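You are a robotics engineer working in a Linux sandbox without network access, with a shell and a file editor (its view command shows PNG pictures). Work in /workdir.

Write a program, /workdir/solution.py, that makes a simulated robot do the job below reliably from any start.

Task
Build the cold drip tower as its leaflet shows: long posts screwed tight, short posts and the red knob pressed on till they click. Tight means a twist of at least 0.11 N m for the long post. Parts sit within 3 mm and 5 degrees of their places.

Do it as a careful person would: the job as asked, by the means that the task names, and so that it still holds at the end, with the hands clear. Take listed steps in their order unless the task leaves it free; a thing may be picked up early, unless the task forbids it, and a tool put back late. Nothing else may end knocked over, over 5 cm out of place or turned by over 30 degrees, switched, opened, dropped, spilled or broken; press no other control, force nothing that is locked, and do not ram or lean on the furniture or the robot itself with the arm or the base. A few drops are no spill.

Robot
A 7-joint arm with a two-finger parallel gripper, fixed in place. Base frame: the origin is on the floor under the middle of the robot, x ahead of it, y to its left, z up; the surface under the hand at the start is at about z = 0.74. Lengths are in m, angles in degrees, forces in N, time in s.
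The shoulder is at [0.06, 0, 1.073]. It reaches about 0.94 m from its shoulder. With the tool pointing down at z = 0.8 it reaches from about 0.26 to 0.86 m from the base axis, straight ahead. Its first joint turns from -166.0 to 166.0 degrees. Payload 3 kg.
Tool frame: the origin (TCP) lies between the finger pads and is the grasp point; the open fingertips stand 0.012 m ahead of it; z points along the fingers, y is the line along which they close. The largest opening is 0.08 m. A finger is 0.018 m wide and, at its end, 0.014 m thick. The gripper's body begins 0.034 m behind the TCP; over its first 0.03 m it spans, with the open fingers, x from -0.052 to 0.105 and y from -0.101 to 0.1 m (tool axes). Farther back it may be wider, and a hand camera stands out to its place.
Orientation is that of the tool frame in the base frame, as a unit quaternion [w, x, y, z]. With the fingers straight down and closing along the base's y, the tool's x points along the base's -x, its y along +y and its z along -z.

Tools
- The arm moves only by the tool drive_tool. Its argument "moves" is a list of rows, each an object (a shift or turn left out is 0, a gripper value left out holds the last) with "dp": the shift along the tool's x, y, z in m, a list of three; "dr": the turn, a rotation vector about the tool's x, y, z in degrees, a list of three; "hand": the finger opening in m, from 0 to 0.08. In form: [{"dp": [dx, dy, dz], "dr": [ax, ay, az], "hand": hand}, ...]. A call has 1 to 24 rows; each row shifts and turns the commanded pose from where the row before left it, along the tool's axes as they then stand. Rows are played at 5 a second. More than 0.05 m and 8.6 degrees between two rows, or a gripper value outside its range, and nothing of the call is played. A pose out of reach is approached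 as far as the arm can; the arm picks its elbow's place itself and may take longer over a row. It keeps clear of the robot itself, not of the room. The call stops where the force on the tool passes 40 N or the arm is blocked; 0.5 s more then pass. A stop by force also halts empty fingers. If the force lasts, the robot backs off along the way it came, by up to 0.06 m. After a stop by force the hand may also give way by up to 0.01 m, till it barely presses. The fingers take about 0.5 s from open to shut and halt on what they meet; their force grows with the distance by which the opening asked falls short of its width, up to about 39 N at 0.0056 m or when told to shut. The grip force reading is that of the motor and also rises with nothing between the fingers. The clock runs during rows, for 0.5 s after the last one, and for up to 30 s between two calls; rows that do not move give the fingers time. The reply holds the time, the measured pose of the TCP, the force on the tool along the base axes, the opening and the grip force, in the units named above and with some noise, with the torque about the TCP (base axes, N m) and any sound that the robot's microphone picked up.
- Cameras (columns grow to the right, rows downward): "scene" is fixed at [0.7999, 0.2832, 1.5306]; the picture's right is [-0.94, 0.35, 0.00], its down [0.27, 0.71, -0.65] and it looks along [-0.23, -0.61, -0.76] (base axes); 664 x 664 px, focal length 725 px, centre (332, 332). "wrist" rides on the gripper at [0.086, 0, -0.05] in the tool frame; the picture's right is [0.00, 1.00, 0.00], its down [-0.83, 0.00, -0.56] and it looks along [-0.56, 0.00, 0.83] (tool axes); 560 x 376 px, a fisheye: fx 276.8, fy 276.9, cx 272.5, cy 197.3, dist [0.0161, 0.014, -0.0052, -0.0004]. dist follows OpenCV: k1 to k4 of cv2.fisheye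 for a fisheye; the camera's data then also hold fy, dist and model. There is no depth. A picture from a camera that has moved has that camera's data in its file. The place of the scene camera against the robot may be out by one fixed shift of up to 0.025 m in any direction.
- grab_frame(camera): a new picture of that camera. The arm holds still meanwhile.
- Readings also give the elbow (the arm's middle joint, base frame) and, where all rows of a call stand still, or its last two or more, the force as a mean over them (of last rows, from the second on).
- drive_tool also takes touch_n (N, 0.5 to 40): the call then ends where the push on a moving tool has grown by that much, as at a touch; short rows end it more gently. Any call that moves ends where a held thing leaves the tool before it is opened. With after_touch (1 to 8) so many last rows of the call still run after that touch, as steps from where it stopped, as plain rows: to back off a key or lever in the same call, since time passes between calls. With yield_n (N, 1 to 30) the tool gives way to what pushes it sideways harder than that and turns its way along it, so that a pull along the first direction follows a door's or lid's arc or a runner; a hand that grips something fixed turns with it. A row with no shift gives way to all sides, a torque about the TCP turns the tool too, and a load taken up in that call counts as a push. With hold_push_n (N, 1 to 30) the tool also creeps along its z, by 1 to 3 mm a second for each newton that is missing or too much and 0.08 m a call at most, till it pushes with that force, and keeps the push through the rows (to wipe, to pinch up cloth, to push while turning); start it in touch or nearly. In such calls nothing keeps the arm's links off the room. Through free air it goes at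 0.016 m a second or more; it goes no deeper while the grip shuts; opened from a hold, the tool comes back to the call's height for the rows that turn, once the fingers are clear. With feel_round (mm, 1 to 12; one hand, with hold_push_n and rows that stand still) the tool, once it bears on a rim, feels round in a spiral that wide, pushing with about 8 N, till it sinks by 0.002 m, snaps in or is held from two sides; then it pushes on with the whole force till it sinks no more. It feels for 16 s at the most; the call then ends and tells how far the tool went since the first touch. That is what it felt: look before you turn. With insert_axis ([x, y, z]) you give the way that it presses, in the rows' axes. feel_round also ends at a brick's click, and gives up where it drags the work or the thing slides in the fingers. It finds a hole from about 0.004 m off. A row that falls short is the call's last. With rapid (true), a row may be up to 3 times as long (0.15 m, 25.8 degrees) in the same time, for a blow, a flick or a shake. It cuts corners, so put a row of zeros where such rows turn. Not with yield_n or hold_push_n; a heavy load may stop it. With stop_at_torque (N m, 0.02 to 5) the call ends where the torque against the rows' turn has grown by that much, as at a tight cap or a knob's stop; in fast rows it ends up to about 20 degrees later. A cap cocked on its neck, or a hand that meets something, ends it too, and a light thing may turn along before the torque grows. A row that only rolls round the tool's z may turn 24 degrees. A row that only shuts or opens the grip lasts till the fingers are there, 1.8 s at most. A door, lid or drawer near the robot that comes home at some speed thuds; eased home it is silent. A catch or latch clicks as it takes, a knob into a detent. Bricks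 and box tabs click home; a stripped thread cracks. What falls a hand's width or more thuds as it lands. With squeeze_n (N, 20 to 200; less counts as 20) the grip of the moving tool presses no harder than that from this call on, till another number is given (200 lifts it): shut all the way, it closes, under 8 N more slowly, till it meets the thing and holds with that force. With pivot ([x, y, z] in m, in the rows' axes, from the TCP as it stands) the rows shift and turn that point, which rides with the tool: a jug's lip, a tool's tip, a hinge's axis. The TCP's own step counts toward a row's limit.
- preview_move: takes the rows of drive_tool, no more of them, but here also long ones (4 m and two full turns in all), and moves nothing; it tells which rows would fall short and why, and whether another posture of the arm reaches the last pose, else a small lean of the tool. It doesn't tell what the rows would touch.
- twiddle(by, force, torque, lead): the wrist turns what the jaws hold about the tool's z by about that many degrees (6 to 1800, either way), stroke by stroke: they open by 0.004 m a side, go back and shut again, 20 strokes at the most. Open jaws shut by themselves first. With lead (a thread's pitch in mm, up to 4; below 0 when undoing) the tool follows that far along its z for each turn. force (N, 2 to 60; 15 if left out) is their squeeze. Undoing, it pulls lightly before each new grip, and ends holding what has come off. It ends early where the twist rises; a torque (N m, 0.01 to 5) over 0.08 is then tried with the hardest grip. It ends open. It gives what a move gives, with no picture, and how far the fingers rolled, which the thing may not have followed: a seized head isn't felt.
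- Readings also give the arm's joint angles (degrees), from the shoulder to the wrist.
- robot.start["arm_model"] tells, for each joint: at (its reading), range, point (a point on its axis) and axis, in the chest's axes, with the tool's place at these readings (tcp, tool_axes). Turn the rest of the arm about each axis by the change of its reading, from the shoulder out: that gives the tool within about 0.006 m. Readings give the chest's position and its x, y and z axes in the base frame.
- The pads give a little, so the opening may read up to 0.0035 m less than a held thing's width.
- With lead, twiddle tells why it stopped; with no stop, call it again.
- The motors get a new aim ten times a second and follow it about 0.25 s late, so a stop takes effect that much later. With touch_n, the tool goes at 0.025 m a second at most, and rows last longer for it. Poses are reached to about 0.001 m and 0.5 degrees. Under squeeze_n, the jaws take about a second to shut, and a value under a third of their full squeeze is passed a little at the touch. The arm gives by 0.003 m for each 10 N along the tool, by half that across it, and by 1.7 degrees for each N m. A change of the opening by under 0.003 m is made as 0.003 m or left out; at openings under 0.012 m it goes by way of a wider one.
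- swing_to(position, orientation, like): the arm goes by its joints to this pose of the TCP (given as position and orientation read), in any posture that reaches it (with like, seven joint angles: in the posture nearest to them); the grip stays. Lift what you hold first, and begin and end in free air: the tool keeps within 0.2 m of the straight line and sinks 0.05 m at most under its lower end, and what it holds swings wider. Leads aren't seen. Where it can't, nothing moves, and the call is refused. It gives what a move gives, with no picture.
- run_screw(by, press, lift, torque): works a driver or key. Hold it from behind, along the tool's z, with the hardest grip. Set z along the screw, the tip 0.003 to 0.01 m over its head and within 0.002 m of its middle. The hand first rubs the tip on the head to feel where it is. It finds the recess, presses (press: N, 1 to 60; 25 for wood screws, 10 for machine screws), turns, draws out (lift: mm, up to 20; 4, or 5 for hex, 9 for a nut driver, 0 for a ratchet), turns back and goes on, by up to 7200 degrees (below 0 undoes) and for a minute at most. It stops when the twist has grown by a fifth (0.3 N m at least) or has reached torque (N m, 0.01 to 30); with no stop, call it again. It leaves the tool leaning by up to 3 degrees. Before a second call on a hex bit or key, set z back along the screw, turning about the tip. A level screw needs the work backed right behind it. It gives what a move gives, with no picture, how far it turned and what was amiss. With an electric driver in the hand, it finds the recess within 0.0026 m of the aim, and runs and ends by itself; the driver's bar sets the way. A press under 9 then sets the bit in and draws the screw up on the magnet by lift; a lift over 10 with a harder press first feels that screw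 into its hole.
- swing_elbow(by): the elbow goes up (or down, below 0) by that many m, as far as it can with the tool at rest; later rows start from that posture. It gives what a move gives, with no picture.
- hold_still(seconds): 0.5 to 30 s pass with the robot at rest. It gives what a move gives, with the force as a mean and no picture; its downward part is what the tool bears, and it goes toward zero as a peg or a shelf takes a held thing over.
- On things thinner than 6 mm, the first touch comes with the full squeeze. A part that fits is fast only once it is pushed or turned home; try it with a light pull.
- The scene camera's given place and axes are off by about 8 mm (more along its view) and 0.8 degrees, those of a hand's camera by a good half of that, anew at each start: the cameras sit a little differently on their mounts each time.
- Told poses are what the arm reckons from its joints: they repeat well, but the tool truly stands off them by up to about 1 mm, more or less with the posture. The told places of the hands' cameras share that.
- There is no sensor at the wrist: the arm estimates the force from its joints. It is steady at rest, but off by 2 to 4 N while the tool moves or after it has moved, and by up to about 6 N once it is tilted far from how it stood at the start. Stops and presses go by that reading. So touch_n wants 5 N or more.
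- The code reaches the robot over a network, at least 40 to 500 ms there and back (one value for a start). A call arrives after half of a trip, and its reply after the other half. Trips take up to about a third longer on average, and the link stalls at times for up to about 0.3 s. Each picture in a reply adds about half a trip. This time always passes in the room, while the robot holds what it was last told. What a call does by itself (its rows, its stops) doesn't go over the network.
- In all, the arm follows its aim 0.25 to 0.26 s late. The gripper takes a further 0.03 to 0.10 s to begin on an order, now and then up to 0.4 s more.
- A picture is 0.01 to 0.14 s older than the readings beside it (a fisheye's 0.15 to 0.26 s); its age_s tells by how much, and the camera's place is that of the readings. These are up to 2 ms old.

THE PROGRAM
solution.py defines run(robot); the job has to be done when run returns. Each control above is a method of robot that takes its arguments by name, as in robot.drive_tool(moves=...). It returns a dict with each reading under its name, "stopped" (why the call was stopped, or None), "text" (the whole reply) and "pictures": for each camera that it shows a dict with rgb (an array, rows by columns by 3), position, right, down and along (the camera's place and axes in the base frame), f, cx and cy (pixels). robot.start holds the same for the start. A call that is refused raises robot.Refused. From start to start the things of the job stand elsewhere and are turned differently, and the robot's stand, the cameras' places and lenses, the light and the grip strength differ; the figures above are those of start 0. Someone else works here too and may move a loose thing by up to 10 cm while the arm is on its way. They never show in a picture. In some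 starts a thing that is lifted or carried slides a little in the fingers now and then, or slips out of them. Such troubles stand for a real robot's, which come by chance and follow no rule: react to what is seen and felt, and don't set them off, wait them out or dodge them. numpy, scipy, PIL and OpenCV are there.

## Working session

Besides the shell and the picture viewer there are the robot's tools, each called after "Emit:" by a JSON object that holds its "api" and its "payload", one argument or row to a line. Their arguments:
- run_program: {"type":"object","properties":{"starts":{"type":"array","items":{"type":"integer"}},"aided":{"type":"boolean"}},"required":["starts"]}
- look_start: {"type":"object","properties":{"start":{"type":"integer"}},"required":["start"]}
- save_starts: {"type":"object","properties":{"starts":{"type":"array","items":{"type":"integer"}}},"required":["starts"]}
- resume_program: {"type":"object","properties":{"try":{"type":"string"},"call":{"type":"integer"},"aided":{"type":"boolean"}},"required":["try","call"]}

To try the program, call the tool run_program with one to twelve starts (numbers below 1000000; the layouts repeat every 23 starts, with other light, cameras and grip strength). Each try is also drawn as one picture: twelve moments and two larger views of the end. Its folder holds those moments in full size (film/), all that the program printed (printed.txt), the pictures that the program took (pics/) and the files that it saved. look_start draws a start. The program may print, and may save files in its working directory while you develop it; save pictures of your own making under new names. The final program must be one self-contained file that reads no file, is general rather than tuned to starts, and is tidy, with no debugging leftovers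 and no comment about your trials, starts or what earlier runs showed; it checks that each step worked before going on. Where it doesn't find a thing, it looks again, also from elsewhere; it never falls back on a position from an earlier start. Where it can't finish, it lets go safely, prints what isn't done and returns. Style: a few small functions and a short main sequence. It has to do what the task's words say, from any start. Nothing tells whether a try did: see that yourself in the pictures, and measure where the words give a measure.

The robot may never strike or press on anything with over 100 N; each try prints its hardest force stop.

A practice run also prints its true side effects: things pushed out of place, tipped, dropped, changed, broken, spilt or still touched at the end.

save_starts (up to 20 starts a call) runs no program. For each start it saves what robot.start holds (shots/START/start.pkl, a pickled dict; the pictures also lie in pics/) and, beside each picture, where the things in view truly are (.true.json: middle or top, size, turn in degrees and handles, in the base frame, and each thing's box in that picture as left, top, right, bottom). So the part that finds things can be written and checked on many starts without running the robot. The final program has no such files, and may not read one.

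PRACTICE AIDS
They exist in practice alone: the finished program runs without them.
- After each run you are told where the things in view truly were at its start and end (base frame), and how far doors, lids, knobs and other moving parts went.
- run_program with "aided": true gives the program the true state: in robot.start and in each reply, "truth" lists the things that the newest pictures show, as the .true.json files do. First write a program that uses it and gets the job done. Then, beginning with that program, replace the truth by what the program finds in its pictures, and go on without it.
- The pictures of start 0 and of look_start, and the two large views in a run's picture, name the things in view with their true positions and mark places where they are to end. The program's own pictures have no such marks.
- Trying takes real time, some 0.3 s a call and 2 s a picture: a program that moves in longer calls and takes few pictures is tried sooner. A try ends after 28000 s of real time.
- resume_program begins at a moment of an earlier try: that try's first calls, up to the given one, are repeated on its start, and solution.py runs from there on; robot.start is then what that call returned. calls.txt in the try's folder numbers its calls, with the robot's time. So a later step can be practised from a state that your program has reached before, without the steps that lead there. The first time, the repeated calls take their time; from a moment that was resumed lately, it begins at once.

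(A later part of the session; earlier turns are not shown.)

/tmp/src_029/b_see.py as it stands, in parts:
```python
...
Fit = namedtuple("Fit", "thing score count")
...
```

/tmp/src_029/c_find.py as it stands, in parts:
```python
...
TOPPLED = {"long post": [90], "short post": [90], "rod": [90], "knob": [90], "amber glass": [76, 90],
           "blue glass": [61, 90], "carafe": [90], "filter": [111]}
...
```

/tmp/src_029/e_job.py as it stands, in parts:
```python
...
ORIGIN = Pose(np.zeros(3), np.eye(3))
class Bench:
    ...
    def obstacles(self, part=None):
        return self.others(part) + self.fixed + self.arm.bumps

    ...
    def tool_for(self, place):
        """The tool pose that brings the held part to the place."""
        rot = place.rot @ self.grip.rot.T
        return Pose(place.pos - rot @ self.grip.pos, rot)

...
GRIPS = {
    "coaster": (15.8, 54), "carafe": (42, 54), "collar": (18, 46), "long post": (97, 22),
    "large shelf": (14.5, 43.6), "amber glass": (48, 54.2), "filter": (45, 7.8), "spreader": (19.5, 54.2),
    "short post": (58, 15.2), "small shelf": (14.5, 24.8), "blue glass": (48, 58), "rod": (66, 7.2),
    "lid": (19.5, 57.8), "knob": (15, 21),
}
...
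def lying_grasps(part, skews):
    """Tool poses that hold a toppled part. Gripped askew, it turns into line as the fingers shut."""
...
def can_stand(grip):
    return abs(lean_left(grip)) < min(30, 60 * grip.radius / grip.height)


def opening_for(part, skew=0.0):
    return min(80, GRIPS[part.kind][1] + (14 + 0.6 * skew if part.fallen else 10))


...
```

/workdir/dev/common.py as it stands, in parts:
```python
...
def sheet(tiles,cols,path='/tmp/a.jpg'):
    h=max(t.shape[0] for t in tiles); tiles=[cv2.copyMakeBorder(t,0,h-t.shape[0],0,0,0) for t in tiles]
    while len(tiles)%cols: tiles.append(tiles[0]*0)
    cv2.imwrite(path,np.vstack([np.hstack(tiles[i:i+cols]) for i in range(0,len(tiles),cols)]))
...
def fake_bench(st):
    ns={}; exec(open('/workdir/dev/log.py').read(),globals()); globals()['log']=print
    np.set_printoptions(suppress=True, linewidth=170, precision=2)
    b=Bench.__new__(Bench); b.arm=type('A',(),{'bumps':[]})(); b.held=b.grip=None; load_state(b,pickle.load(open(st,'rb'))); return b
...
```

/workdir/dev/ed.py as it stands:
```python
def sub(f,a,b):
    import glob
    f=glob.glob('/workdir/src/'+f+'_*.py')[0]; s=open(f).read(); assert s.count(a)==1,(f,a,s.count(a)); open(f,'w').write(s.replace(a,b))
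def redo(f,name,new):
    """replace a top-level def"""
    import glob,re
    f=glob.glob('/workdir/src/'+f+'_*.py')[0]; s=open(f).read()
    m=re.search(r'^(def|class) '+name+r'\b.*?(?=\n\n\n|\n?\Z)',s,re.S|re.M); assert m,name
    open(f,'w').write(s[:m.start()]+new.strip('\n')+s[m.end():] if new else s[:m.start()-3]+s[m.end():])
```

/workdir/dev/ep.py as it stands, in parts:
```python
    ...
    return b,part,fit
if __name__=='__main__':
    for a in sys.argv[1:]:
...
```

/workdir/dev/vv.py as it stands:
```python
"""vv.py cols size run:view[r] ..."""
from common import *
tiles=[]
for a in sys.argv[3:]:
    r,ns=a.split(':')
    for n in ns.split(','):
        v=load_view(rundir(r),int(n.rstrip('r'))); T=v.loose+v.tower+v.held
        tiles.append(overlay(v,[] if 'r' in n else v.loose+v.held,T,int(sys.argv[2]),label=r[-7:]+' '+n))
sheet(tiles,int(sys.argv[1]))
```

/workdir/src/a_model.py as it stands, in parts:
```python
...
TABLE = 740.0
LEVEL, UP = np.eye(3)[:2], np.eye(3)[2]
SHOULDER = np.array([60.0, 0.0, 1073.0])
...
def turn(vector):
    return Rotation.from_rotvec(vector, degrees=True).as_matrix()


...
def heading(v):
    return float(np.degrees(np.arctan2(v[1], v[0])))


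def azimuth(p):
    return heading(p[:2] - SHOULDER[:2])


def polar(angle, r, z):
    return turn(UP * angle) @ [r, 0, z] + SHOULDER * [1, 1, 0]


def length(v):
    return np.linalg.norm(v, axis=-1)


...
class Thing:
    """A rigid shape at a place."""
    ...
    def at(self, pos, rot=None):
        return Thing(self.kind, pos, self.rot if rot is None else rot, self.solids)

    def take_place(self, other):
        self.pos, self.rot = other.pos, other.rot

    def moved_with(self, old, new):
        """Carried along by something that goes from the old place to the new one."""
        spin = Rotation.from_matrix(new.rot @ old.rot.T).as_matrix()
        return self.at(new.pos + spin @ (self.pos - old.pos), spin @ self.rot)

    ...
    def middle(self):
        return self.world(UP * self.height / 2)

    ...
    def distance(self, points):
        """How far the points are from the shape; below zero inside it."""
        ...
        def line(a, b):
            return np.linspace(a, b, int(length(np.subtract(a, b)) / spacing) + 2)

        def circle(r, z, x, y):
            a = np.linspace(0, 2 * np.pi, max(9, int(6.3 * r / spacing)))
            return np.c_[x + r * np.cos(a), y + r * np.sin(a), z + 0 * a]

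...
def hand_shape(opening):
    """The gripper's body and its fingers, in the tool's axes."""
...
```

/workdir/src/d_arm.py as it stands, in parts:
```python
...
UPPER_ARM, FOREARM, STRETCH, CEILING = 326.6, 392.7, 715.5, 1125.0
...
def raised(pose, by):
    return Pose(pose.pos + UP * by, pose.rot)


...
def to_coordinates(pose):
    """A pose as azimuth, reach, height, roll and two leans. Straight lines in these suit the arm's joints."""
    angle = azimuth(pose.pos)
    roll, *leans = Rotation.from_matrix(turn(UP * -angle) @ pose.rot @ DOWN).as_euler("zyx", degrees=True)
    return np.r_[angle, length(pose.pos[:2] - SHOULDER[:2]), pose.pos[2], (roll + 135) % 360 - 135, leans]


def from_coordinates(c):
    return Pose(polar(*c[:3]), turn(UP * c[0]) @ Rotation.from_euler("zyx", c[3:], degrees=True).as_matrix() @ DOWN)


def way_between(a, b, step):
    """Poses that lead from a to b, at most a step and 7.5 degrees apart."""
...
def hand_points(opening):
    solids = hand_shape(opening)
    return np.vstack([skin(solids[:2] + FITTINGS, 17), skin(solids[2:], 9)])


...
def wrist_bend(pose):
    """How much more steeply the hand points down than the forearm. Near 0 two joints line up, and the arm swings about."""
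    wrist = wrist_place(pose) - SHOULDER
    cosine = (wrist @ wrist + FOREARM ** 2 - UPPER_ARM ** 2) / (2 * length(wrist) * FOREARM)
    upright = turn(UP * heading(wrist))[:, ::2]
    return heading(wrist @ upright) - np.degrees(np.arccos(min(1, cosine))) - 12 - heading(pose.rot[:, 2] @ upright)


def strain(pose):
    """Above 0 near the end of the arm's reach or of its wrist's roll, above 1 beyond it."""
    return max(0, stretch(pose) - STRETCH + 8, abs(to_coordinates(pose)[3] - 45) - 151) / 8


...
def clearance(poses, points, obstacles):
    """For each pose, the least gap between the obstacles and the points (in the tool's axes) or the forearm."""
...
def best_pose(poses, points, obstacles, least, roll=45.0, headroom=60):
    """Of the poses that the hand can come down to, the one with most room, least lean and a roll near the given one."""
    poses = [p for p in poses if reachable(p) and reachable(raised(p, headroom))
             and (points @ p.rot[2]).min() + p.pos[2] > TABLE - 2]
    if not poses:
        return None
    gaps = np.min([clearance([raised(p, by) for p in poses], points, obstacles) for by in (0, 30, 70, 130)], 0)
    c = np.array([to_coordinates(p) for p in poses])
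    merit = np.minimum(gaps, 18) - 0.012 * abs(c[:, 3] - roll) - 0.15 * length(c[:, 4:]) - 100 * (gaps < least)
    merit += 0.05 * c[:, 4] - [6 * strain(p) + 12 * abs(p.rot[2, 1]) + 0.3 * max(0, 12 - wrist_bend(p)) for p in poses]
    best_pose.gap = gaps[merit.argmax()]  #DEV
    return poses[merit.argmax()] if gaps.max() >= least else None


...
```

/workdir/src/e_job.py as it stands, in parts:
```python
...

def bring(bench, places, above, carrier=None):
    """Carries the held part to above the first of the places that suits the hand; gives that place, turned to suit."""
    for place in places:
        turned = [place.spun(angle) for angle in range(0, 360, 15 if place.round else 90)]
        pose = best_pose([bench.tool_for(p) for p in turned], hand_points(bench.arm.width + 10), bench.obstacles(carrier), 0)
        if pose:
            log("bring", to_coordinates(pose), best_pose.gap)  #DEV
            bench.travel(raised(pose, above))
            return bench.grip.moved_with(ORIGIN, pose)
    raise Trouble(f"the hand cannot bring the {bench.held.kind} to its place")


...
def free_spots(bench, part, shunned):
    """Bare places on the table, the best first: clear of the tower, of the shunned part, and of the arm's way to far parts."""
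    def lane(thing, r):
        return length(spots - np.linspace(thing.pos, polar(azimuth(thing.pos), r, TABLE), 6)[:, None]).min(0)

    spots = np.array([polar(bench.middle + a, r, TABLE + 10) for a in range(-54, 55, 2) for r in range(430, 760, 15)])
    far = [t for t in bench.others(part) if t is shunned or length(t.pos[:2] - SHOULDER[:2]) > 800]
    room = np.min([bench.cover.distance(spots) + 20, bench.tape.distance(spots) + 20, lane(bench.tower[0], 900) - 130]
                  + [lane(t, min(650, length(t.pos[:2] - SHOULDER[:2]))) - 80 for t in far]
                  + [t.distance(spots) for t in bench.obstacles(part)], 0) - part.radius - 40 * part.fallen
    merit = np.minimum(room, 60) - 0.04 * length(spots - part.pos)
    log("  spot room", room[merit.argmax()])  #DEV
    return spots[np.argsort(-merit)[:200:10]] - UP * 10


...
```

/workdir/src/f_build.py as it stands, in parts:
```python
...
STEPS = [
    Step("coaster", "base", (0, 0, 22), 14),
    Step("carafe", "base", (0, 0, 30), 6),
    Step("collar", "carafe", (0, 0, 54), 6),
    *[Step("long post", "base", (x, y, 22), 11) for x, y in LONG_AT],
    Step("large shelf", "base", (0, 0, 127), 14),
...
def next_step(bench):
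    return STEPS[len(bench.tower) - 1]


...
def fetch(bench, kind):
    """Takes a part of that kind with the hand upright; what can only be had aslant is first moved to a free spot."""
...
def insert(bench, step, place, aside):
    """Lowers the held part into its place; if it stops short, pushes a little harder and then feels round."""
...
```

```bash
cd /workdir/dev; awk '/STATE call 167/,/STATE call 339/' ../runs/031_start301/log.txt | grep -v "^    #.*{'moves': 2}\|swing" | cut -c1-120 | tr '\n' '|' | sed 's/  */ /g; s/|take/\ntake/g' | cut -c1-700
```

```text
== STATE call 167 long post real 489
take long post [ -3. 719.5 837. 45. -0. 0. ] 75.1| view 50| seen 0.59 [-0.5 0.1 -0. ]| #172 t544 drive {'moves': 10, 'touch_n': 7} [778.2 -37.8 837.2] F [1.2, 2.1, 5.4] w 44.3 | view 51| at [ 0.2 -0.3 0.2] 0.6 [-0.6 0.4 0. ]| view 52| shut 0.49 [-0.4 -0.6 -0. ]|bring [ 14.6 773.5 859.1 37.6 -0. -0.1] 18.87| #177 t548 drive {'moves': 15} [798.9 47.3 881.8] F [0.4, 1.4, 4.3] w 0.0 stopped in row 5: the held thing left the| TROUBLE a part has slipped from the fingers| view 53| view 54| view 55| AGAIN long post [(0, 0.66, array([774., 63., 751.]), 90)]| view 56| view 57| view 58| CLOSER 0.64 [774.1 63.7 751.3] 90|== STATE call 196 long post real 517
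take long post [ 1.7 729.2 754.5 107.6 0. -0. ] 8.24| view 59| seen 0.8 [-0.1 0.2 -0. ]| #202 t596 drive {'moves': 8, 'touch_n': 7} [788.3 22. 754.1] F [2.9, 1.1, 5.2] w 35.8 | view 60| at [-0.5 0.3 -0.4] 0.5 [ 0.3 0.2 -0. ]| view 61| shut 0.67 [ 0.4 0.4 -0. ]| spot room 63.29|bring [-14.5 715.8 753.4 49.5 0.1 0. ] 37.02| view 62| grip 0.79 0.79 0.73 [ 0.3 -0.5 0.1]| #210 t607 drive {'moves': 10, 'touch_n': 6.0} [ 753.2 -179. 754.2] F [1.0, 1.4, 5.6] w 20.9 stopped in row 9: the| down [0.6 0. 0.9]| view 63| set 0.83 [-2.3 5.3 0. ]
take long post [-10.5 754.6 753.5 45.3 0. -0. ] 39.08| view 64| seen 0.71 [-0.5 -0.1 0. ]| #219 t620 drive {'moves': 8, 'touch_n': 7} [ 801.3 -138.1 752.8] F [0.1, 1.7, 3.6] w 36.7 | view 65| at [-0.1 -0.1 -0.7] 0.44 [-3.1 0.9 -0. ]| view 66| shut 0.45 [-0.2 0.2 -0.1]| spot room 63.2|bring [-12.9 727.5 752.7 47.7 0.1 0.2] 41.72| view 67| grip 0.71 0.72 0.72 [ 0.1 -0.4 1. ]| #227 t629 drive {'moves': 11, 'touch_n': 6.0} [ 769.9 -162. 752.8] F [0.9, 1.5, 5.6] w 20.3 stopped in row 10: th| down [ 0.8 -0.4 0.9]| view 68| set 0.74 [ 0.5 -0.5 0. ]
take long post [-12.9 728.3 753.5 47.5 0. -0. ] 41.94| view 69| seen 0.78 [ 0.3 -0.2 0. ]| #236 t641 drive {'moves': 8, 'touch_n': 7} [ 769.5 -161.4 753.1] F [1.8, 1.7, 5.9] w 34.4 | view 70| at [-0.9 0.9 -0.4] 0.55 [-0.2 -0. -0. ]| view 71| shut 0.44 [-0. 1. -0.1]| #240 t644 drive {'moves': 4} [ 769.3 -161.6 797.3] F [2.4, 0.2, 2.3] w 0.0 stopped in row 4: the held thing left t| TROUBLE a part has slipped from the fingers| view 72| view 73| view 74| AGAIN long post [(0, 0.7, array([ 754., -164., 751.]), 90)]| view 75| view 76| view 77| CLOSER 0.72 [ 753.4 -164.3 751.3] 90|== STATE call 256 long post real 584
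take long post [-12.2 725.8 754.3 45.7 0. -0. ] 39.97| view 78| seen 0.81 [-0.1 0.2 0. ]| #261 t690 drive {'moves': 8, 'touch_n': 7} [ 768.9 -153.6 753.6] F [1.3, 0.6, 4.2] w 36.2 | view 79| at [-0.4 0. -0.7] 0.58 [-0.1 -0.1 -0. ]| view 80| shut 0.55 [-0. 0.2 -0.1]| spot room 63.2|bring [-12.9 727.8 752.6 46.4 0. 0.3] 41.16| view 81| grip 0.7 0.7 0.7 [ 0. -0.1 1. ]| #269 t698 drive {'moves': 11, 'touch_n': 6.0} [ 770.5 -162.1 753.6] F [-0.3, -0.1, 4.3] w 20.5 stopped in row 9: t| down [ 1.4 -0.6 2. ]| view 82| set 0.11 [-2.6 6.8 0. ]| view 83| view 84| view 85| AGAIN long post [(0, 0.75, array([ 763., -184., 751.]), 90)]| view 86| view 87| view 88| CLOSER 0.71 [ 762.6 -184.3 751.3] 90
take long post [-13.6 739.1 754.3 47.6 0. -0. ] 47.62| view 89| seen 0.74 [-0.2 0.2 0. ]| #291 t743 drive {'moves': 7, 'touch_n': 7} [ 778.4 -173.7 754.8] F [0.4, 0.4, 4.6] w 35.6 | view 90| at [ 0.2 -0.2 0.5] 0.66 [-0.2 0.3 -0. ]| view 91| shut 0.69 [-0.1 -0.2 -0. ]| spot room 63.2|bring [-12.9 727.9 753.9 47.4 0.1 -0.1] 42.17| view 92| grip 0.72 0.72 0.72 [0.1 0. 0.2]| #299 t752 drive {'moves': 10, 'touch_n': 6.0} [ 770.3 -161.6 754.9] F [2.7, 1.6, 5.2] w 20.3 stopped in row 8: the| down [0.5 0.7 1.2]| view 93| set 0.73 [ 1.3 -0.1 0. ]
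take long post [-12.8 729. 753.4 46.9 0. -0. ] 41.47| view 94| seen 0.72 [-0.1 0.2 0. ]| #308 t764 drive {'moves': 8, 'touch_n': 7} [ 770.9 -161.2 753. ] F [1.3, 2.6, 6.6] w 37.3 | view 95| at [ 0.2 0.3 -0.4] 0.56 [-0.1 -0.3 -0. ]| view 96| shut 0.5 [-0.1 0.2 -0.1]| spot room 63.2|bring [-12.8 728.1 752.9 46.9 0.1 0.1] 41.27| view 97| grip 0.74 0.74 0.74 [ 0.1 -0. 1.1]| #316 t773 drive {'moves': 11, 'touch_n': 6.0} [ 770.8 -161.4 752.7] F [1.5, 0.4, 3.7] w 20.3 stopped in row 10: th| down [0.8 0.6 0.9]| view 98| set 0.74 [0.8 0.3 0. ]
take long post [-12.8 729. 753.4 46.6 0. -0. ] 41.43| view 99| seen 0.69 [-0. -0. 0.]| #325 t785 drive {'moves': 8, 'touch_n': 7} [ 770.1 -161.5 752.8] F [2.3, 0.8, 4.6] w 34.4 | view 100| at [-0.6 0.3 -0.6] 0.53 [-0.3 -0.3 -0. ]| view 101| shut 0.48 [-0.1 0.1 -0.1]| spot room 63.2|bring [-12.9 727.5 752.7 46.2 -0.2 -0. ] 40.47| view 102| grip 0.7 0.69 0.69 [0.1 0.2 1. ]| #333 t794 drive {'moves': 11, 'touch_n': 6.0} [ 770.1 -162.3 752.9] F [1.3, 1.2, 6.2] w 20.3 stopped in row 10: th| down [ 1.2 -0.7 1.2]| view 103| set 0.72 [ 0.6 -0.3 0. ]| TROUBLE the long post cannot be taken upright|== STATE call 339 long post real 674|
```

```bash
cd /workdir/dev; cat > t18.py <<'E'
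from common import *
for kind in ('long post','short post','rod','knob','filter','amber glass','blue glass','carafe'):
  for lean in TOPPLED[kind]:
    print(f'{kind:11s}',lean,end=' ')
    for r in (400,460,520,580,640,700,760):
        s=''
        for h in range(0,360,30):
            t=Thing(kind,np.zeros(3),turn(UP*h)@turn([0,lean,0])); t=t.at(polar(0,r,TABLE)-np.r_[t.middle[:2],t.bottom])
            p=best_pose([p for p in lying_grasps(t,[0]) if can_stand(t.moved_with(p,ORIGIN))],hand_points(opening_for(t)),[],3)
            s+='.' if not p else '#' if wrist_bend(p)>8 else 'w'
        print(r,s,end=' ')
    print()
E
python t18.py
```

```text
long post   90 400 #####www#### 460 #####www#### 520 ####w#w#w### 580 #####www#### 640 ############ 700 #.########## 760 ...######### 
short post  90 400 ####wwwww### 460 ####wwwww### 520 ####wwwww### 580 #####www#### 640 #.####w##### 700 #..######### 760 ...#######.. 
rod         90 400 ####wwwww### 460 ####wwwww### 520 ####wwwww### 580 #####www#### 640 #.####w##### 700 #..######### 760 ...#######.. 
knob        90 400 #####www#### 460 #####www#### 520 ####w#w#w### 580 #####www#### 640 ######w##### 700 #.########## 760 ...########. 
filter      111 400 ####wwwww### 460 ####wwwww### 520 ####wwwww### 580 #####www#### 640 #.####w##### 700 #..######### 760 ...#######.. 
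amber glass 76 400 #####www#### 460 ############ 520 ############ 580 ############ 640 ############ 700 ############ 760 ############ 
amber glass 90 400 ####wwwww### 460 ############ 520 ############ 580 ############ 640 ############ 700 ############ 760 #..######### 
blue glass  61 400 ############ 460 ############ 520 ############ 580 ############ 640 ############ 700 ############ 760 ############ 
blue glass  90 400 ####wwwww### 460 ############ 520 ############ 580 ############ 640 ############ 700 ############ 760 #.########## 
carafe      90 400 ####wwwww### 460 ############ 520 ############ 580 ############ 640 ############ 700 ############ 760 #.########## 
```

```bash
cd /workdir && python - <<'E'
import sys; sys.path.insert(0,'dev')
from ed import *
sub('e','''        pose = best_pose([bench.tool_for(p) for p in turned], hand_points(bench.arm.width + 10), bench.obstacles(carrier), 0)
''','''        poses = [bench.tool_for(p) for p in turned if not p.fallen or lies_across(p)]
        pose = best_pose(poses, hand_points(bench.arm.width + 10), bench.obstacles(carrier), 0)
''')
sub('e','''def bring(bench, places''','''def lies_across(part):
    """Whether the part lies across the arm's line. The hand can then lean along it either way, to stand it up."""
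    return 80 < abs((heading(part.rot[:, 2]) - azimuth(part.middle) + 180) % 360 - 180) < 112


def bring(bench, places''')
sub('e','''    merit = np.minimum(room, 60) - 0.04 * length(spots - part.pos)
''','''    away = length(spots[:, :2] - part.middle[:2])
    merit = np.minimum(room, 60) - 0.04 * away - 30 * (away < 50)
''')
E
cat > dev/plan.py <<'E'
"""plan.py seed n: plan-only trial of recovering fallen parts"""
from common import *
import common, traceback
G=common.__dict__
class FakeArm(Arm):
    def __init__(s,b): s.b,s.bumps,s.width,s.reply,s.camera_errors=b,[],80,{'stopped':None},[]; s.pose=from_coordinates([b.middle,520,1060,45,0,0]); s.worst=(99,); s.target=None; s.bend=99
    def elbow_aside(s): return 0
    def follow(s,way,**o):
        b=s.b; pts=hand_points(s.width)
        for p in way:
            if strain(p)>1.5 or p.pos[2]>CEILING+1: s.worst=min(s.worst,(-50,'reach',tuple(to_coordinates(p).round())))
            s.worst=min(s.worst,((pts@p.rot[2]).min()+p.pos[2]-TABLE+2,'table',tuple(to_coordinates(p).round()))); s.bend=min(s.bend,wrist_bend(p))
        for ob in b.obstacles(s.target):
            g=clearance(way,np.vstack([pts,b.grip.points]) if b.held and not o else pts,[ob]); s.worst=min(s.worst,(g.min(),getattr(ob,'kind','clutter'),tuple(to_coordinates(way[g.argmin()]).round()),traceback.extract_stack()[-3].name))
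        s.pose=way[-1]; return True
    def feel_to(s,pose,force=6): s.follow(way_between(s.pose,raised(pose,8) if s.b.held else pose,8),touch_n=1)
    def jaws(s,o): s.width=min(80,o) if o or not s.take else GRIPS[s.target.kind][1]
    def look(s): return type('V',(),{'hand':Thing('hand',*s.pose,hand_shape(s.width))})()
G.update(recognise=lambda p,*a:Fit(p.at(p.pos),1,99),refine=lambda p,*a:Fit(p,1,99),notice_moves=lambda *a:0,measure_grip=lambda *a:0,find_again=lambda b,p:b.arm.jaws(80))
_h,_r=hover_over,rake; ev=[]
def h(b,p): pose=_h(b,p); b.arm.target,b.arm.take=p,True; ev.append('T'+p.kind[:2]); return pose
def r(b,p): b.arm.target,b.arm.take=p,False; ev.append('R'); return _r(b,p)
G.update(hover_over=h,rake=r)
dirs=[d for d in sorted(glob.glob('/workdir/runs/02[369]*')+glob.glob('/workdir/runs/03[01]*'))]
def case(seed):
    rng=np.random.default_rng(seed)
    while True:
        st=rng.choice(sorted(glob.glob(rng.choice(dirs)+'/s*.st'))); b=fake_bench(st)
        if len(b.tower)>len(STEPS) or next_step(b).kind not in TOPPLED and rng.random()<.6: continue
        kind=next_step(b).kind; c=[t for t in b.loose if t.kind==kind]; part=c[rng.integers(len(c))]
        if any(t.lean>3 or t.pos[2]>750 for t in b.loose): continue
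        xy=(part.pos+(b.tower[0].pos-part.pos)*rng.random()*(rng.random()<.6))[:2]+rng.normal(0,35 if kind in TOPPLED else 8,2)
        t=Thing(kind,np.zeros(3),turn(UP*rng.uniform(0,360))@turn([0,rng.choice(TOPPLED.get(kind,[0])),0])); t=t.at(np.r_[xy,TABLE]-np.r_[t.middle[:2],t.bottom])
        if min(o.distance(t.points).min() for o in b.obstacles(part))>0: break
    if not os.environ.get('V'): G['log']=lambda *a:0
    part.take_place(t); b.arm=FakeArm(b); ev.clear(); res='ok'; t0=time.time()
    for k in range(2):
        try: fetch(b,kind); break
        except Trouble as e: res=f'FAIL{k} {e}'; b.held=None
    w=b.arm.worst
    print(seed,st[14:],kind,'r%d h%d'%(length((t.middle-SHOULDER)[:2]),(heading(t.rot[:,2])-azimuth(t.middle))%360),''.join(ev),res,('HIT %.0f %s'%(w[0],str(w[1:]).replace('np.float64','')) if w[0]<-1 else ''),'bend %d'%b.arm.bend,'t%d'%(time.time()-t0),flush=True)
    return b,part,t
if __name__=='__main__':
    for s in range(int(sys.argv[1]),int(sys.argv[1])+int(sys.argv[2])): case(s)
E
cd dev; export OMP_NUM_THREADS=1 OPENBLAS_NUM_THREADS=1; (timeout 560 python plan.py 0 150 > /tmp/p0.txt 2>&1 & timeout 560 python plan.py 1000 150 > /tmp/p1.txt 2>&1; wait); cat /tmp/p0.txt /tmp/p1.txt | wc -l; grep -h "FAIL\|HIT\|rror\|File" /tmp/p[01].txt | sed -E 's/\((-?[0-9]+)\.0\)/\1/g' | cut -c1-230
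```

```text
300
17 030_start251/s424.st rod r637 h178 TroTro ok HIT -9 ('stand', (-36, 661, 823, 45, 0, -0), 'take') bend 4 t0
27 031_start304/s281.st filter r787 h65 RR FAIL1 the hand cannot get at the filter  bend 99 t45
40 029_start235/s440.st blue glass r650 h301 TblTblTbl ok HIT -3 ('large shelf', (30, 658, 860, 119, -19, -52), 'go') bend 8 t2
64 029_start234/s409.st knob r574 h13 RTknTknTkn ok HIT -3 ('large shelf', (13, 582, 803, 17, -27, 8), 'rake') bend -23 t11
72 031_start303/s399.st rod r592 h131 TroTro ok HIT -9 ('stand', (-14, 635, 823, 45, 0, -0), 'take') bend 9 t0
83 030_start251/s194.st long post r879 h108 RR FAIL1 the hand cannot get at the long post  bend 99 t60
91 031_start302/s362.st rod r575 h316 TroTro ok HIT -9 ('stand', (-14, 525, 823, 45, 0, -0), 'take') bend 25 t0
98 030_start251/s424.st rod r641 h131 TroTroTro ok HIT -9 ('stand', (-36, 661, 823, 45, 0, -0), 'take') bend 12 t1
99 023_start8/s183.st long post r942 h201 RR FAIL1 the hand cannot get at the long post  bend 99 t52
100 030_start252/s349.st rod r588 h219 TroTro ok HIT -9 ('stand', (-20, 549, 823, 45, 0, -0), 'take') bend 6 t0
104 026_start15/s432.st rod r667 h216 TroTroTro ok HIT -9 ('stand', (-25, 697, 823, 45, 0, 0), 'take') bend 21 t1
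108 023_start1/s427.st rod r531 h18 TroTroTro ok HIT -9 ('stand', (-15, 616, 823, 45, -0, 0), 'take') bend -2 t2
124 031_start300/s393.st blue glass r926 h27 RR FAIL1 the hand cannot get at the blue glass  bend 99 t50
125 029_start230/s402.st rod r599 h326 TroTro ok HIT -9 ('stand', (-58, 492, 823, 45, 0, -0), 'take') bend 22 t0
136 023_start6/s428.st rod r656 h310 TroTro ok HIT -9 ('stand', (-23, 608, 823, 45, 0, -0), 'take') bend 5 t0
149 031_start248/s410.st rod r688 h125 TroTroTro ok HIT -9 ('stand', (-33, 713, 823, 45, 0, -0), 'take') bend 24 t1
1025 030_start251/s424.st rod r583 h251 TroTro ok HIT -9 ('stand', (-36, 661, 823, 45, 0, -0), 'take') bend 13 t0
1028 029_start237/s378.st rod r611 h190 TroTro ok HIT -9 ('stand', (-16, 560, 823, 45, 0, 0), 'take') bend 1 t0
1045 023_start12/s434.st rod r599 h186 TroTro ok HIT -9 ('stand', (-10, 563, 823, 45, -0, -0), 'take') bend 0 t0
1076 030_start251/s194.st long post r919 h256 RR FAIL1 the hand cannot get at the long post  bend 99 t58
1086 030_start251/s424.st rod r671 h334 TroTroTro ok HIT -9 ('stand', (-36, 661, 823, 45, 0, -0), 'take') bend 12 t1
1095 023_start1/s427.st rod r558 h326 TroTro ok HIT -9 ('stand', (-15, 616, 823, 45, 0, -0), 'take') bend 34 t0
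1098 023_start102/s455.st knob r557 h8 TknTkn ok HIT -2 ('large shelf', (35, 566, 810, 11, 44, -20), 'take') bend 22 t1
1114 031_start248/s392.st blue glass r684 h303 TblTblTbl ok HIT -4 ('large shelf', (4, 691, 870, 112, -27, -49), 'go') bend -4 t3
1127 023_start6/s428.st rod r613 h91 TroTroTroTro ok HIT -9 ('stand', (-23, 608, 823, 45, 0, -0), 'take') bend 5 t2
1134 031_start303/s399.st rod r600 h164 TroTro ok HIT -9 ('stand', (-14, 635, 823, 45, 0, -0), 'take') bend 1 t0
1138 023_start12/s434.st rod r524 h170 TroTro ok HIT -9 ('stand', (-10, 563, 823, 45, 0, -0), 'take') bend -8 t0
1148 023_start1/s482.st knob r608 h307 RRTknTknTkn ok HIT -4 ('large shelf', (27, 632, 872, 103, -17, -52), 'go') bend 10 t47
```

```bash
cd /workdir && python - <<'E'
import sys; sys.path.insert(0,'dev')
from ed import *
sub('d','for by in (0, 30, 70, 130)], 0)','for by in (0, 22, 45, 70, 100, 130)], 0)')
E
cd dev; cat > t19.py <<'E'
import plan
from plan import *
G['fetch']=plan.fetch=lambda *a:0
tiles=[]
for s in map(int,sys.argv[1:]):
    b,part,t=case(s); im=np.full((440,440,3),255,'u1'); R=turn(UP*azimuth(t.middle))
    for o,c in [(o,(120,120,120)) for o in b.obstacles(part) if isinstance(o,Thing)]+[(t,(0,0,255))]:
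        for p in (o.points-np.r_[t.middle[:2],TABLE])@R: cv2.circle(im,(int(220-p[1]),int(160-p[0])),1,c if o.kind!='leaflet' else (255,int(min(255,max(0,p[2]))),0),-1)
    tiles.append(im)
sheet(tiles,len(tiles))
E
python t19.py 27 83 1076
```

```text
27 031_start304/s281.st filter r787 h65  ok  bend 99 t0
83 030_start251/s194.st long post r879 h108  ok  bend 99 t0
1076 030_start251/s194.st long post r919 h256  ok  bend 99 t0
```

View /tmp/a.jpg

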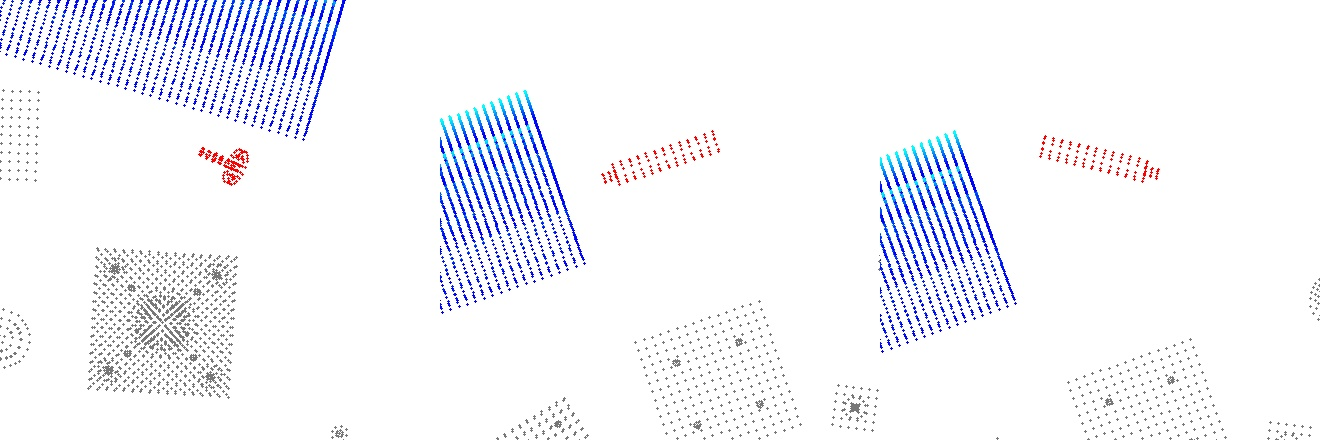

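```bash
cd /workdir; for r in 301 302 303; do grep -B13 -A8 "FELT" runs/031_start$r/log.txt | grep -v "view\|  at \|seen" | cut -c1-125 | sed 's/  */ /g; s/stopped in row.*//' | tr '\n' '|' | sed 's/|--|/\n/g'; echo; echo; done; grep -B3 -A3 "passed its" runs/031_start302/log.txt | cut -c1-200; grep -c FELT runs/029*/log.txt runs/030*/log.txt runs/023*/log.txt | grep -v :0
```

```text
 #90 t181 drive {'moves': 2} [581.6 345. 757.7] F [0.3, 1.6, 3.8] w 44.1 | shut 0.73 [ 0.5 0.6 -0. ]|bring [ 17.8 716.5 841.7 41. 0.1 -0.1] 53.66| grip 0.74 0.73 0.69 [ 0.2 -0. 0.4]| tower 0.64 [-0. -0.] 0.0| carrier 0.15 [ 0.4 -0.1]| #96 t191 drive {'moves': 11, 'touch_n': 6} [743.1 219.7 847.7] F [0.3, 0.3, 3.4] w 44.1 | down [0.8 0.3 6.4]| #97 t192 drive {'moves': 8, 'touch_n': 8} [742.5 220.1 847.7] F [2.9, 0.3, 3.6] w 43.9 | down [0.3 0.6 6.4]| FELT| #98 t197 drive {'moves': 5, 'hold_push_n': 8, 'feel_round': 3} [740.5 222.4 841.6] F [0.8, -1.1, 3.2] w 43.9 stopped in | down [-1.6 3. 0.3]| #99 t198 drive {'moves': 2} [740.5 222.4 841.5] F [0.5, -1.2, 2.5] w 58.0 | tower 0.67 [-0.1 -0.1] -0.04| placed 0.71 [-1.7 2.6 -0. ] 0.14| DOUBT| #103 t203 drive {'moves': 2} [740. 222.5 901.2] F [2.5, 0.9, 1.1] w 79.9 |

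 #178 t602 drive {'moves': 2} [658.4 -51.7 754. ] F [-1.4, 0.7, 1.1] w 42.8 | shut 0.67 [-0.8 0.5 -0.2]|bring [ 17.1 685.8 880.8 87.4 0.2 -0.2] 29.87| grip 0.53 0.53 0.53 [ 0. -0.8 0. ]| tower 0.56 [ 1.2 -0.6] -0.17| #184 t614 drive {'moves': 15, 'touch_n': 6} [716.4 202.6 893.5] F [-0.8, 1.3, 1.1] w 42.8 | down [-0.3 0.5 12.9]| #185 t615 drive {'moves': 11, 'touch_n': 8} [716.2 202.6 893.2] F [-2.3, 0.7, 0.3] w 42.8 | down [-0.4 0.4 12.6]| FELT| #186 t633 drive {'moves': 5, 'hold_push_n': 8, 'feel_round': 3} [715.6 198.3 880.9] F [2.3, 6.2, 6.5] w 42.6 | down [-1.3 -2.6 0.1]| #187 t635 drive {'moves': 2} [715.6 198.3 880.9] F [-1.0, 1.4, 1.1] w 55.6 | tower 0.63 [-1.1 -2.6] -1.23| placed 0.63 [-0.1 -0. -0. ] 0.15|== STATE call 190 amber glass real 592|take amber glass [ 41.3 755.9 788. 45. 0. -0. ] 53.72
 #311 t852 drive {'moves': 2} [525.3 -17.9 798.9] F [-0.5, 1.4, 2.2] w 14.8 | shut 0.69 [-0.3 -0. 0. ]|bring [ 14. 673.1 935.9 132.3 -0.1 -0.2] 12.05| #316 t862 swing {'by': 0.3} [713.2 162.2 967.5] F [-0.4, 0.7, 1.0] w 14.6 | grip 0.46 0.45 0.48 [-0.1 -0.1 -0.9]| tower 0.53 [ 0.5 -0.2] -0.06| #320 t867 drive {'moves': 14, 'touch_n': 6} [713.5 162.7 946.1] F [-1.6, 0.6, 2.0] w 14.6 | down [-0.2 0.2 9.3]| #321 t869 drive {'moves': 9, 'touch_n': 8} [713.6 162.6 946.1] F [-2.0, 1.6, 2.5] w 14.6 | down [-0.1 0.1 9.3]| FELT| #322 t872 drive {'moves': 5, 'hold_push_n': 8, 'feel_round': 3} [713. 163.6 936.1] F [-0.8, -0.9, 0.6] w 14.6 SNAP stopp| down [-0.6 0.7 -0.7]| #323 t873 drive {'moves': 2} [713. 163.6 936. ] F [-0.1, -0.8, 0.0] w 26.8 | tower 0.46 [0.4 0. ] 0.24| placed 0.43 [-0.4 -0.1 -0.1] 0.15|== STATE call 326 small shelf real 820|take small shelf [ 30.6 786.9 754.5 -35.4 0. -0. ] 32.34|

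 #218 t691 drive {'moves': 2} [578.1 252.8 788. ] F [0.0, -0.6, 1.4] w 53.6 | shut 0.5 [-0. 0.2 -0.1]|bring [ 12.9 671.6 904.9 40.3 -0.1 0.1] 25.59| grip 0.48 0.47 0.48 [-0.2 -0.2 0. ]| tower 0.67 [-0.2 -0. ] -0.08| #224 t702 drive {'moves': 19, 'touch_n': 6} [715.3 150.2 920.8] F [0.2, -1.1, -0.4] w 53.6 | down [ 0.8 -0.7 15.9]| #225 t703 drive {'moves': 12, 'touch_n': 8} [714.8 150. 919.9] F [0.4, -0.3, -0.8] w 53.6 | down [ 0.5 -0.4 15. ]| FELT| #226 t721 drive {'moves': 5, 'hold_push_n': 8, 'feel_round': 3} [714.9 151.3 904.8] F [0.2, 0.1, 6.6] w 53.6 | down [ 0.5 0.8 -0.1]| #227 t723 drive {'moves': 2} [714.7 151.3 904.8] F [0.0, -0.3, -0.4] w 66.5 | tower 0.65 [-0.1 0.5] -0.43| placed 0.58 [0.8 0.1 0.2] 0.38|== STATE call 230 filter real 676|take filter [ 18.5 516.9 785. 15. -0. -0. ] 26.16|

    #251 t749 drive {'moves': 10, 'touch_n': 7} [436.2  87.1 797.5] F [-0.4, 0.8, -0.3] w 37.0  
    view 73
  at [ 0.   0.4 -0.5] 0.66 [-0.3 -0.3 -0. ]
    #253 t750 drive {'moves': 2} [436.4  87.1 798.8] F [-1.0, 0.0, 0.0] w 14.8  stopped in row 1: the force on the tool passed its limit at 44 N (the readings are from after the stop); the commanded p
    #254 t751 drive {'moves': 2} [437.   87.8 798.8] F [-0.3, 0.1, 0.0] w 14.8  
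    view 74
  shut 0.43 [ 0.1  2.  -0. ]
```

```bash
cd /workdir; awk '/STATE call .* carafe/,/STATE call .* collar/' runs/031_start301/log.txt | cut -c1-110 | sed 's/  */ /g' | tr '\n' '|'; echo; grep -h "^camera" runs/029*/log.txt runs/031*/log.txt; for r in 031_start302 029_start233; do grep "  tower\|placed" runs/$r/log.txt | head -27 | sed 's/  */ /g' | tr '\n' '|'; echo; done; cd dev; python vv.py 3 500 031_start301:24,25,26 031_start301:30 031_start302:55 031_start303:67
```

```text
== STATE call 64 carafe real 140|take carafe [ 47.9 777.9 782. 45. 0. 0. ] 20.6| #67 t149 drive {'moves': 2} [581.4 576.8 842.1] F [0.8, 1.0, 2.4] w 76.1 | view 22| seen 0.59 [-0.4 -0.1 0. ]| #70 t153 drive {'moves': 10, 'touch_n': 7} [581.5 576.6 782.1] F [1.6, 1.5, 3.6] w 76.1 | view 23| at [ 0.2 -0.3 0.1] 0.54 [ 0.2 -0.1 -0. ]| #72 t154 drive {'moves': 2} [581.5 576.6 782.3] F [1.9, 1.3, 3.3] w 53.3 | view 24| shut 0.4 [ 0.2 0.4 -0. ]|bring [ 17.8 715.4 812.3 40.5 0. -0.1] 30.4| view 25| grip 0.32 0.32 0.28 [ 0. -0. -0.5]| tower 0.6 [ 0.2 -0. ] 0.15| #79 t166 drive {'moves': 11, 'touch_n': 6} [741.3 219.2 812.9] F [0.3, -0.1, 2.5] w 53.1 stopped in row 1| down [0.1 0.1 0.1]| #80 t168 drive {'moves': 2} [741.3 219.2 812.8] F [0.5, 0.0, 1.8] w 66.1 | view 26| tower 0.64 [ 0.2 -0.2] -0.11| placed 0.4 [-1. 1.2 -0.1] 0.86|== STATE call 83 collar real 168|
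camera [-0.3 -0.4  0.  -0.   0.   0.   1.2]
camera [-0.6 -0.7 -0.  -0.1  0.1 -0.   0.9]
camera [-0.2 -1.1  0.1 -0.2  0.  -0.1  0.7]
camera [-0.4 -0.8  1.2 -0.   0.  -0.   1.8]
camera [ 0.  -0.8  0.1 -0.1 -0.   0.   1.3]
camera [-0.2 -0.7 -0.2 -0.1  0.  -0.   1.5]
camera [-0.5 -1.1  0.1 -0.1  0.1 -0.1  1.6]
camera [-0.3 -0.3 -0.1 -0.   0.1 -0.   1.3]
camera [-0.6 -0.7  0.4 -0.1  0.  -0.1  0.6]
camera [-0.4 -0.7  0.1 -0.1  0.  -0.1  1. ]
camera [-0.5 -0.5  0.5 -0.   0.  -0.   1.4]
camera [-0.6 -0.8  0.4 -0.1  0.  -0.   2.2]
 tower 0.61 [-0.7 -0.1] 0.04| tower 0.66 [0.3 0.1] 0.04| placed 0.62 [ 0.5 0.5 -0.3] 0.42| tower 0.68 [-0.2 -0.1] -0.02| tower 0.69 [ 0.2 -0.1] 0.02| placed 0.51 [-0.1 -0.3 -0. ] 0.44| tower 0.67 [0.2 0.1] 0.03| tower 0.66 [ 0.1 -0.3] -0.03| placed 0.73 [ 0.5 -0.3 0. ] 0.29| tower 0.62 [0.2 0.1] -0.05| tower 0.62 [-0.1 0.2] 0.09| placed 0.6 [-0.7 0.6 0.1] 0.14| tower 0.58 [0.3 0.4] -0.18| tower 0.57 [-0.5 -0.4] 0.14| placed 0.66 [-0.9 0.7 0.2] 0.25| tower 0.54 [0.2 1.5] 0.09| tower 0.58 [-0.7 -0.3] -0.65| placed 0.65 [-0.7 -1.4 0.2] 0.22| tower 0.55 [-0.9 -0.4] 0.45| tower 0.72 [-0.1 -0.3] -0.49| placed 0.55 [ 0. -0.7 -0.2] 0.14| tower 0.56 [ 1.2 -0.6] -0.17| tower 0.63 [-1.1 -2.6] -1.23| placed 0.63 [-0.1 -0. -0. ] 0.15| tower 0.57 [0.3 0.2] 0.08| tower 0.61 [0.1 0.1] 0.02| placed 0.61 [0. 0.9 0. ] 0.49|
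 tower 0.61 [-0.4 -0. ] 0.13| tower 0.66 [ 0.1 -0.1] -0.02| placed 0.66 [ 0.1 0.5 -0.5] 0.99| tower 0.65 [ 0. -0.1] -0.06| tower 0.7 [0.1 0.1] 0.05| placed 0.49 [ 0.3 -0.3 0.1] 0.06| tower 0.71 [-0.1 0. ] -0.02| tower 0.7 [0.2 0. ] 0.0| placed 0.73 [-0.1 0. -0.1] 0.19| tower 0.64 [ 0.1 -0.4] -0.15| tower 0.69 [0.1 0.8] 0.18| placed 0.57 [0.1 0.5 0.1] 0.35| tower 0.58 [0.2 0.2] -0.22| tower 0.6 [-0.6 -0.5] -0.0| placed 0.7 [-0.4 0.5 0.2] 0.11| tower 0.56 [0.2 1.5] 0.0| tower 0.65 [-0.5 -0.6] 0.16| placed 0.67 [-0.3 -0.1 0.2] 0.12| tower 0.61 [-0.1 -0.1] 0.31| tower 0.75 [0.3 0. ] -0.33| placed 0.6 [ 0.1 -0.2 -0.1] 0.12| tower 0.7 [ 0.7 -0.9] -0.35| tower 0.65 [0.1 0.4] 0.16| placed 0.66 [-0.1 -0.1 0.2] 0.16| tower 0.65 [-0.4 -0.3] -0.01| tower 0.67 [0.4 0.1] -0.04| placed 0.5 [ 0.5 -0.1 -0.2] 0.23|
```

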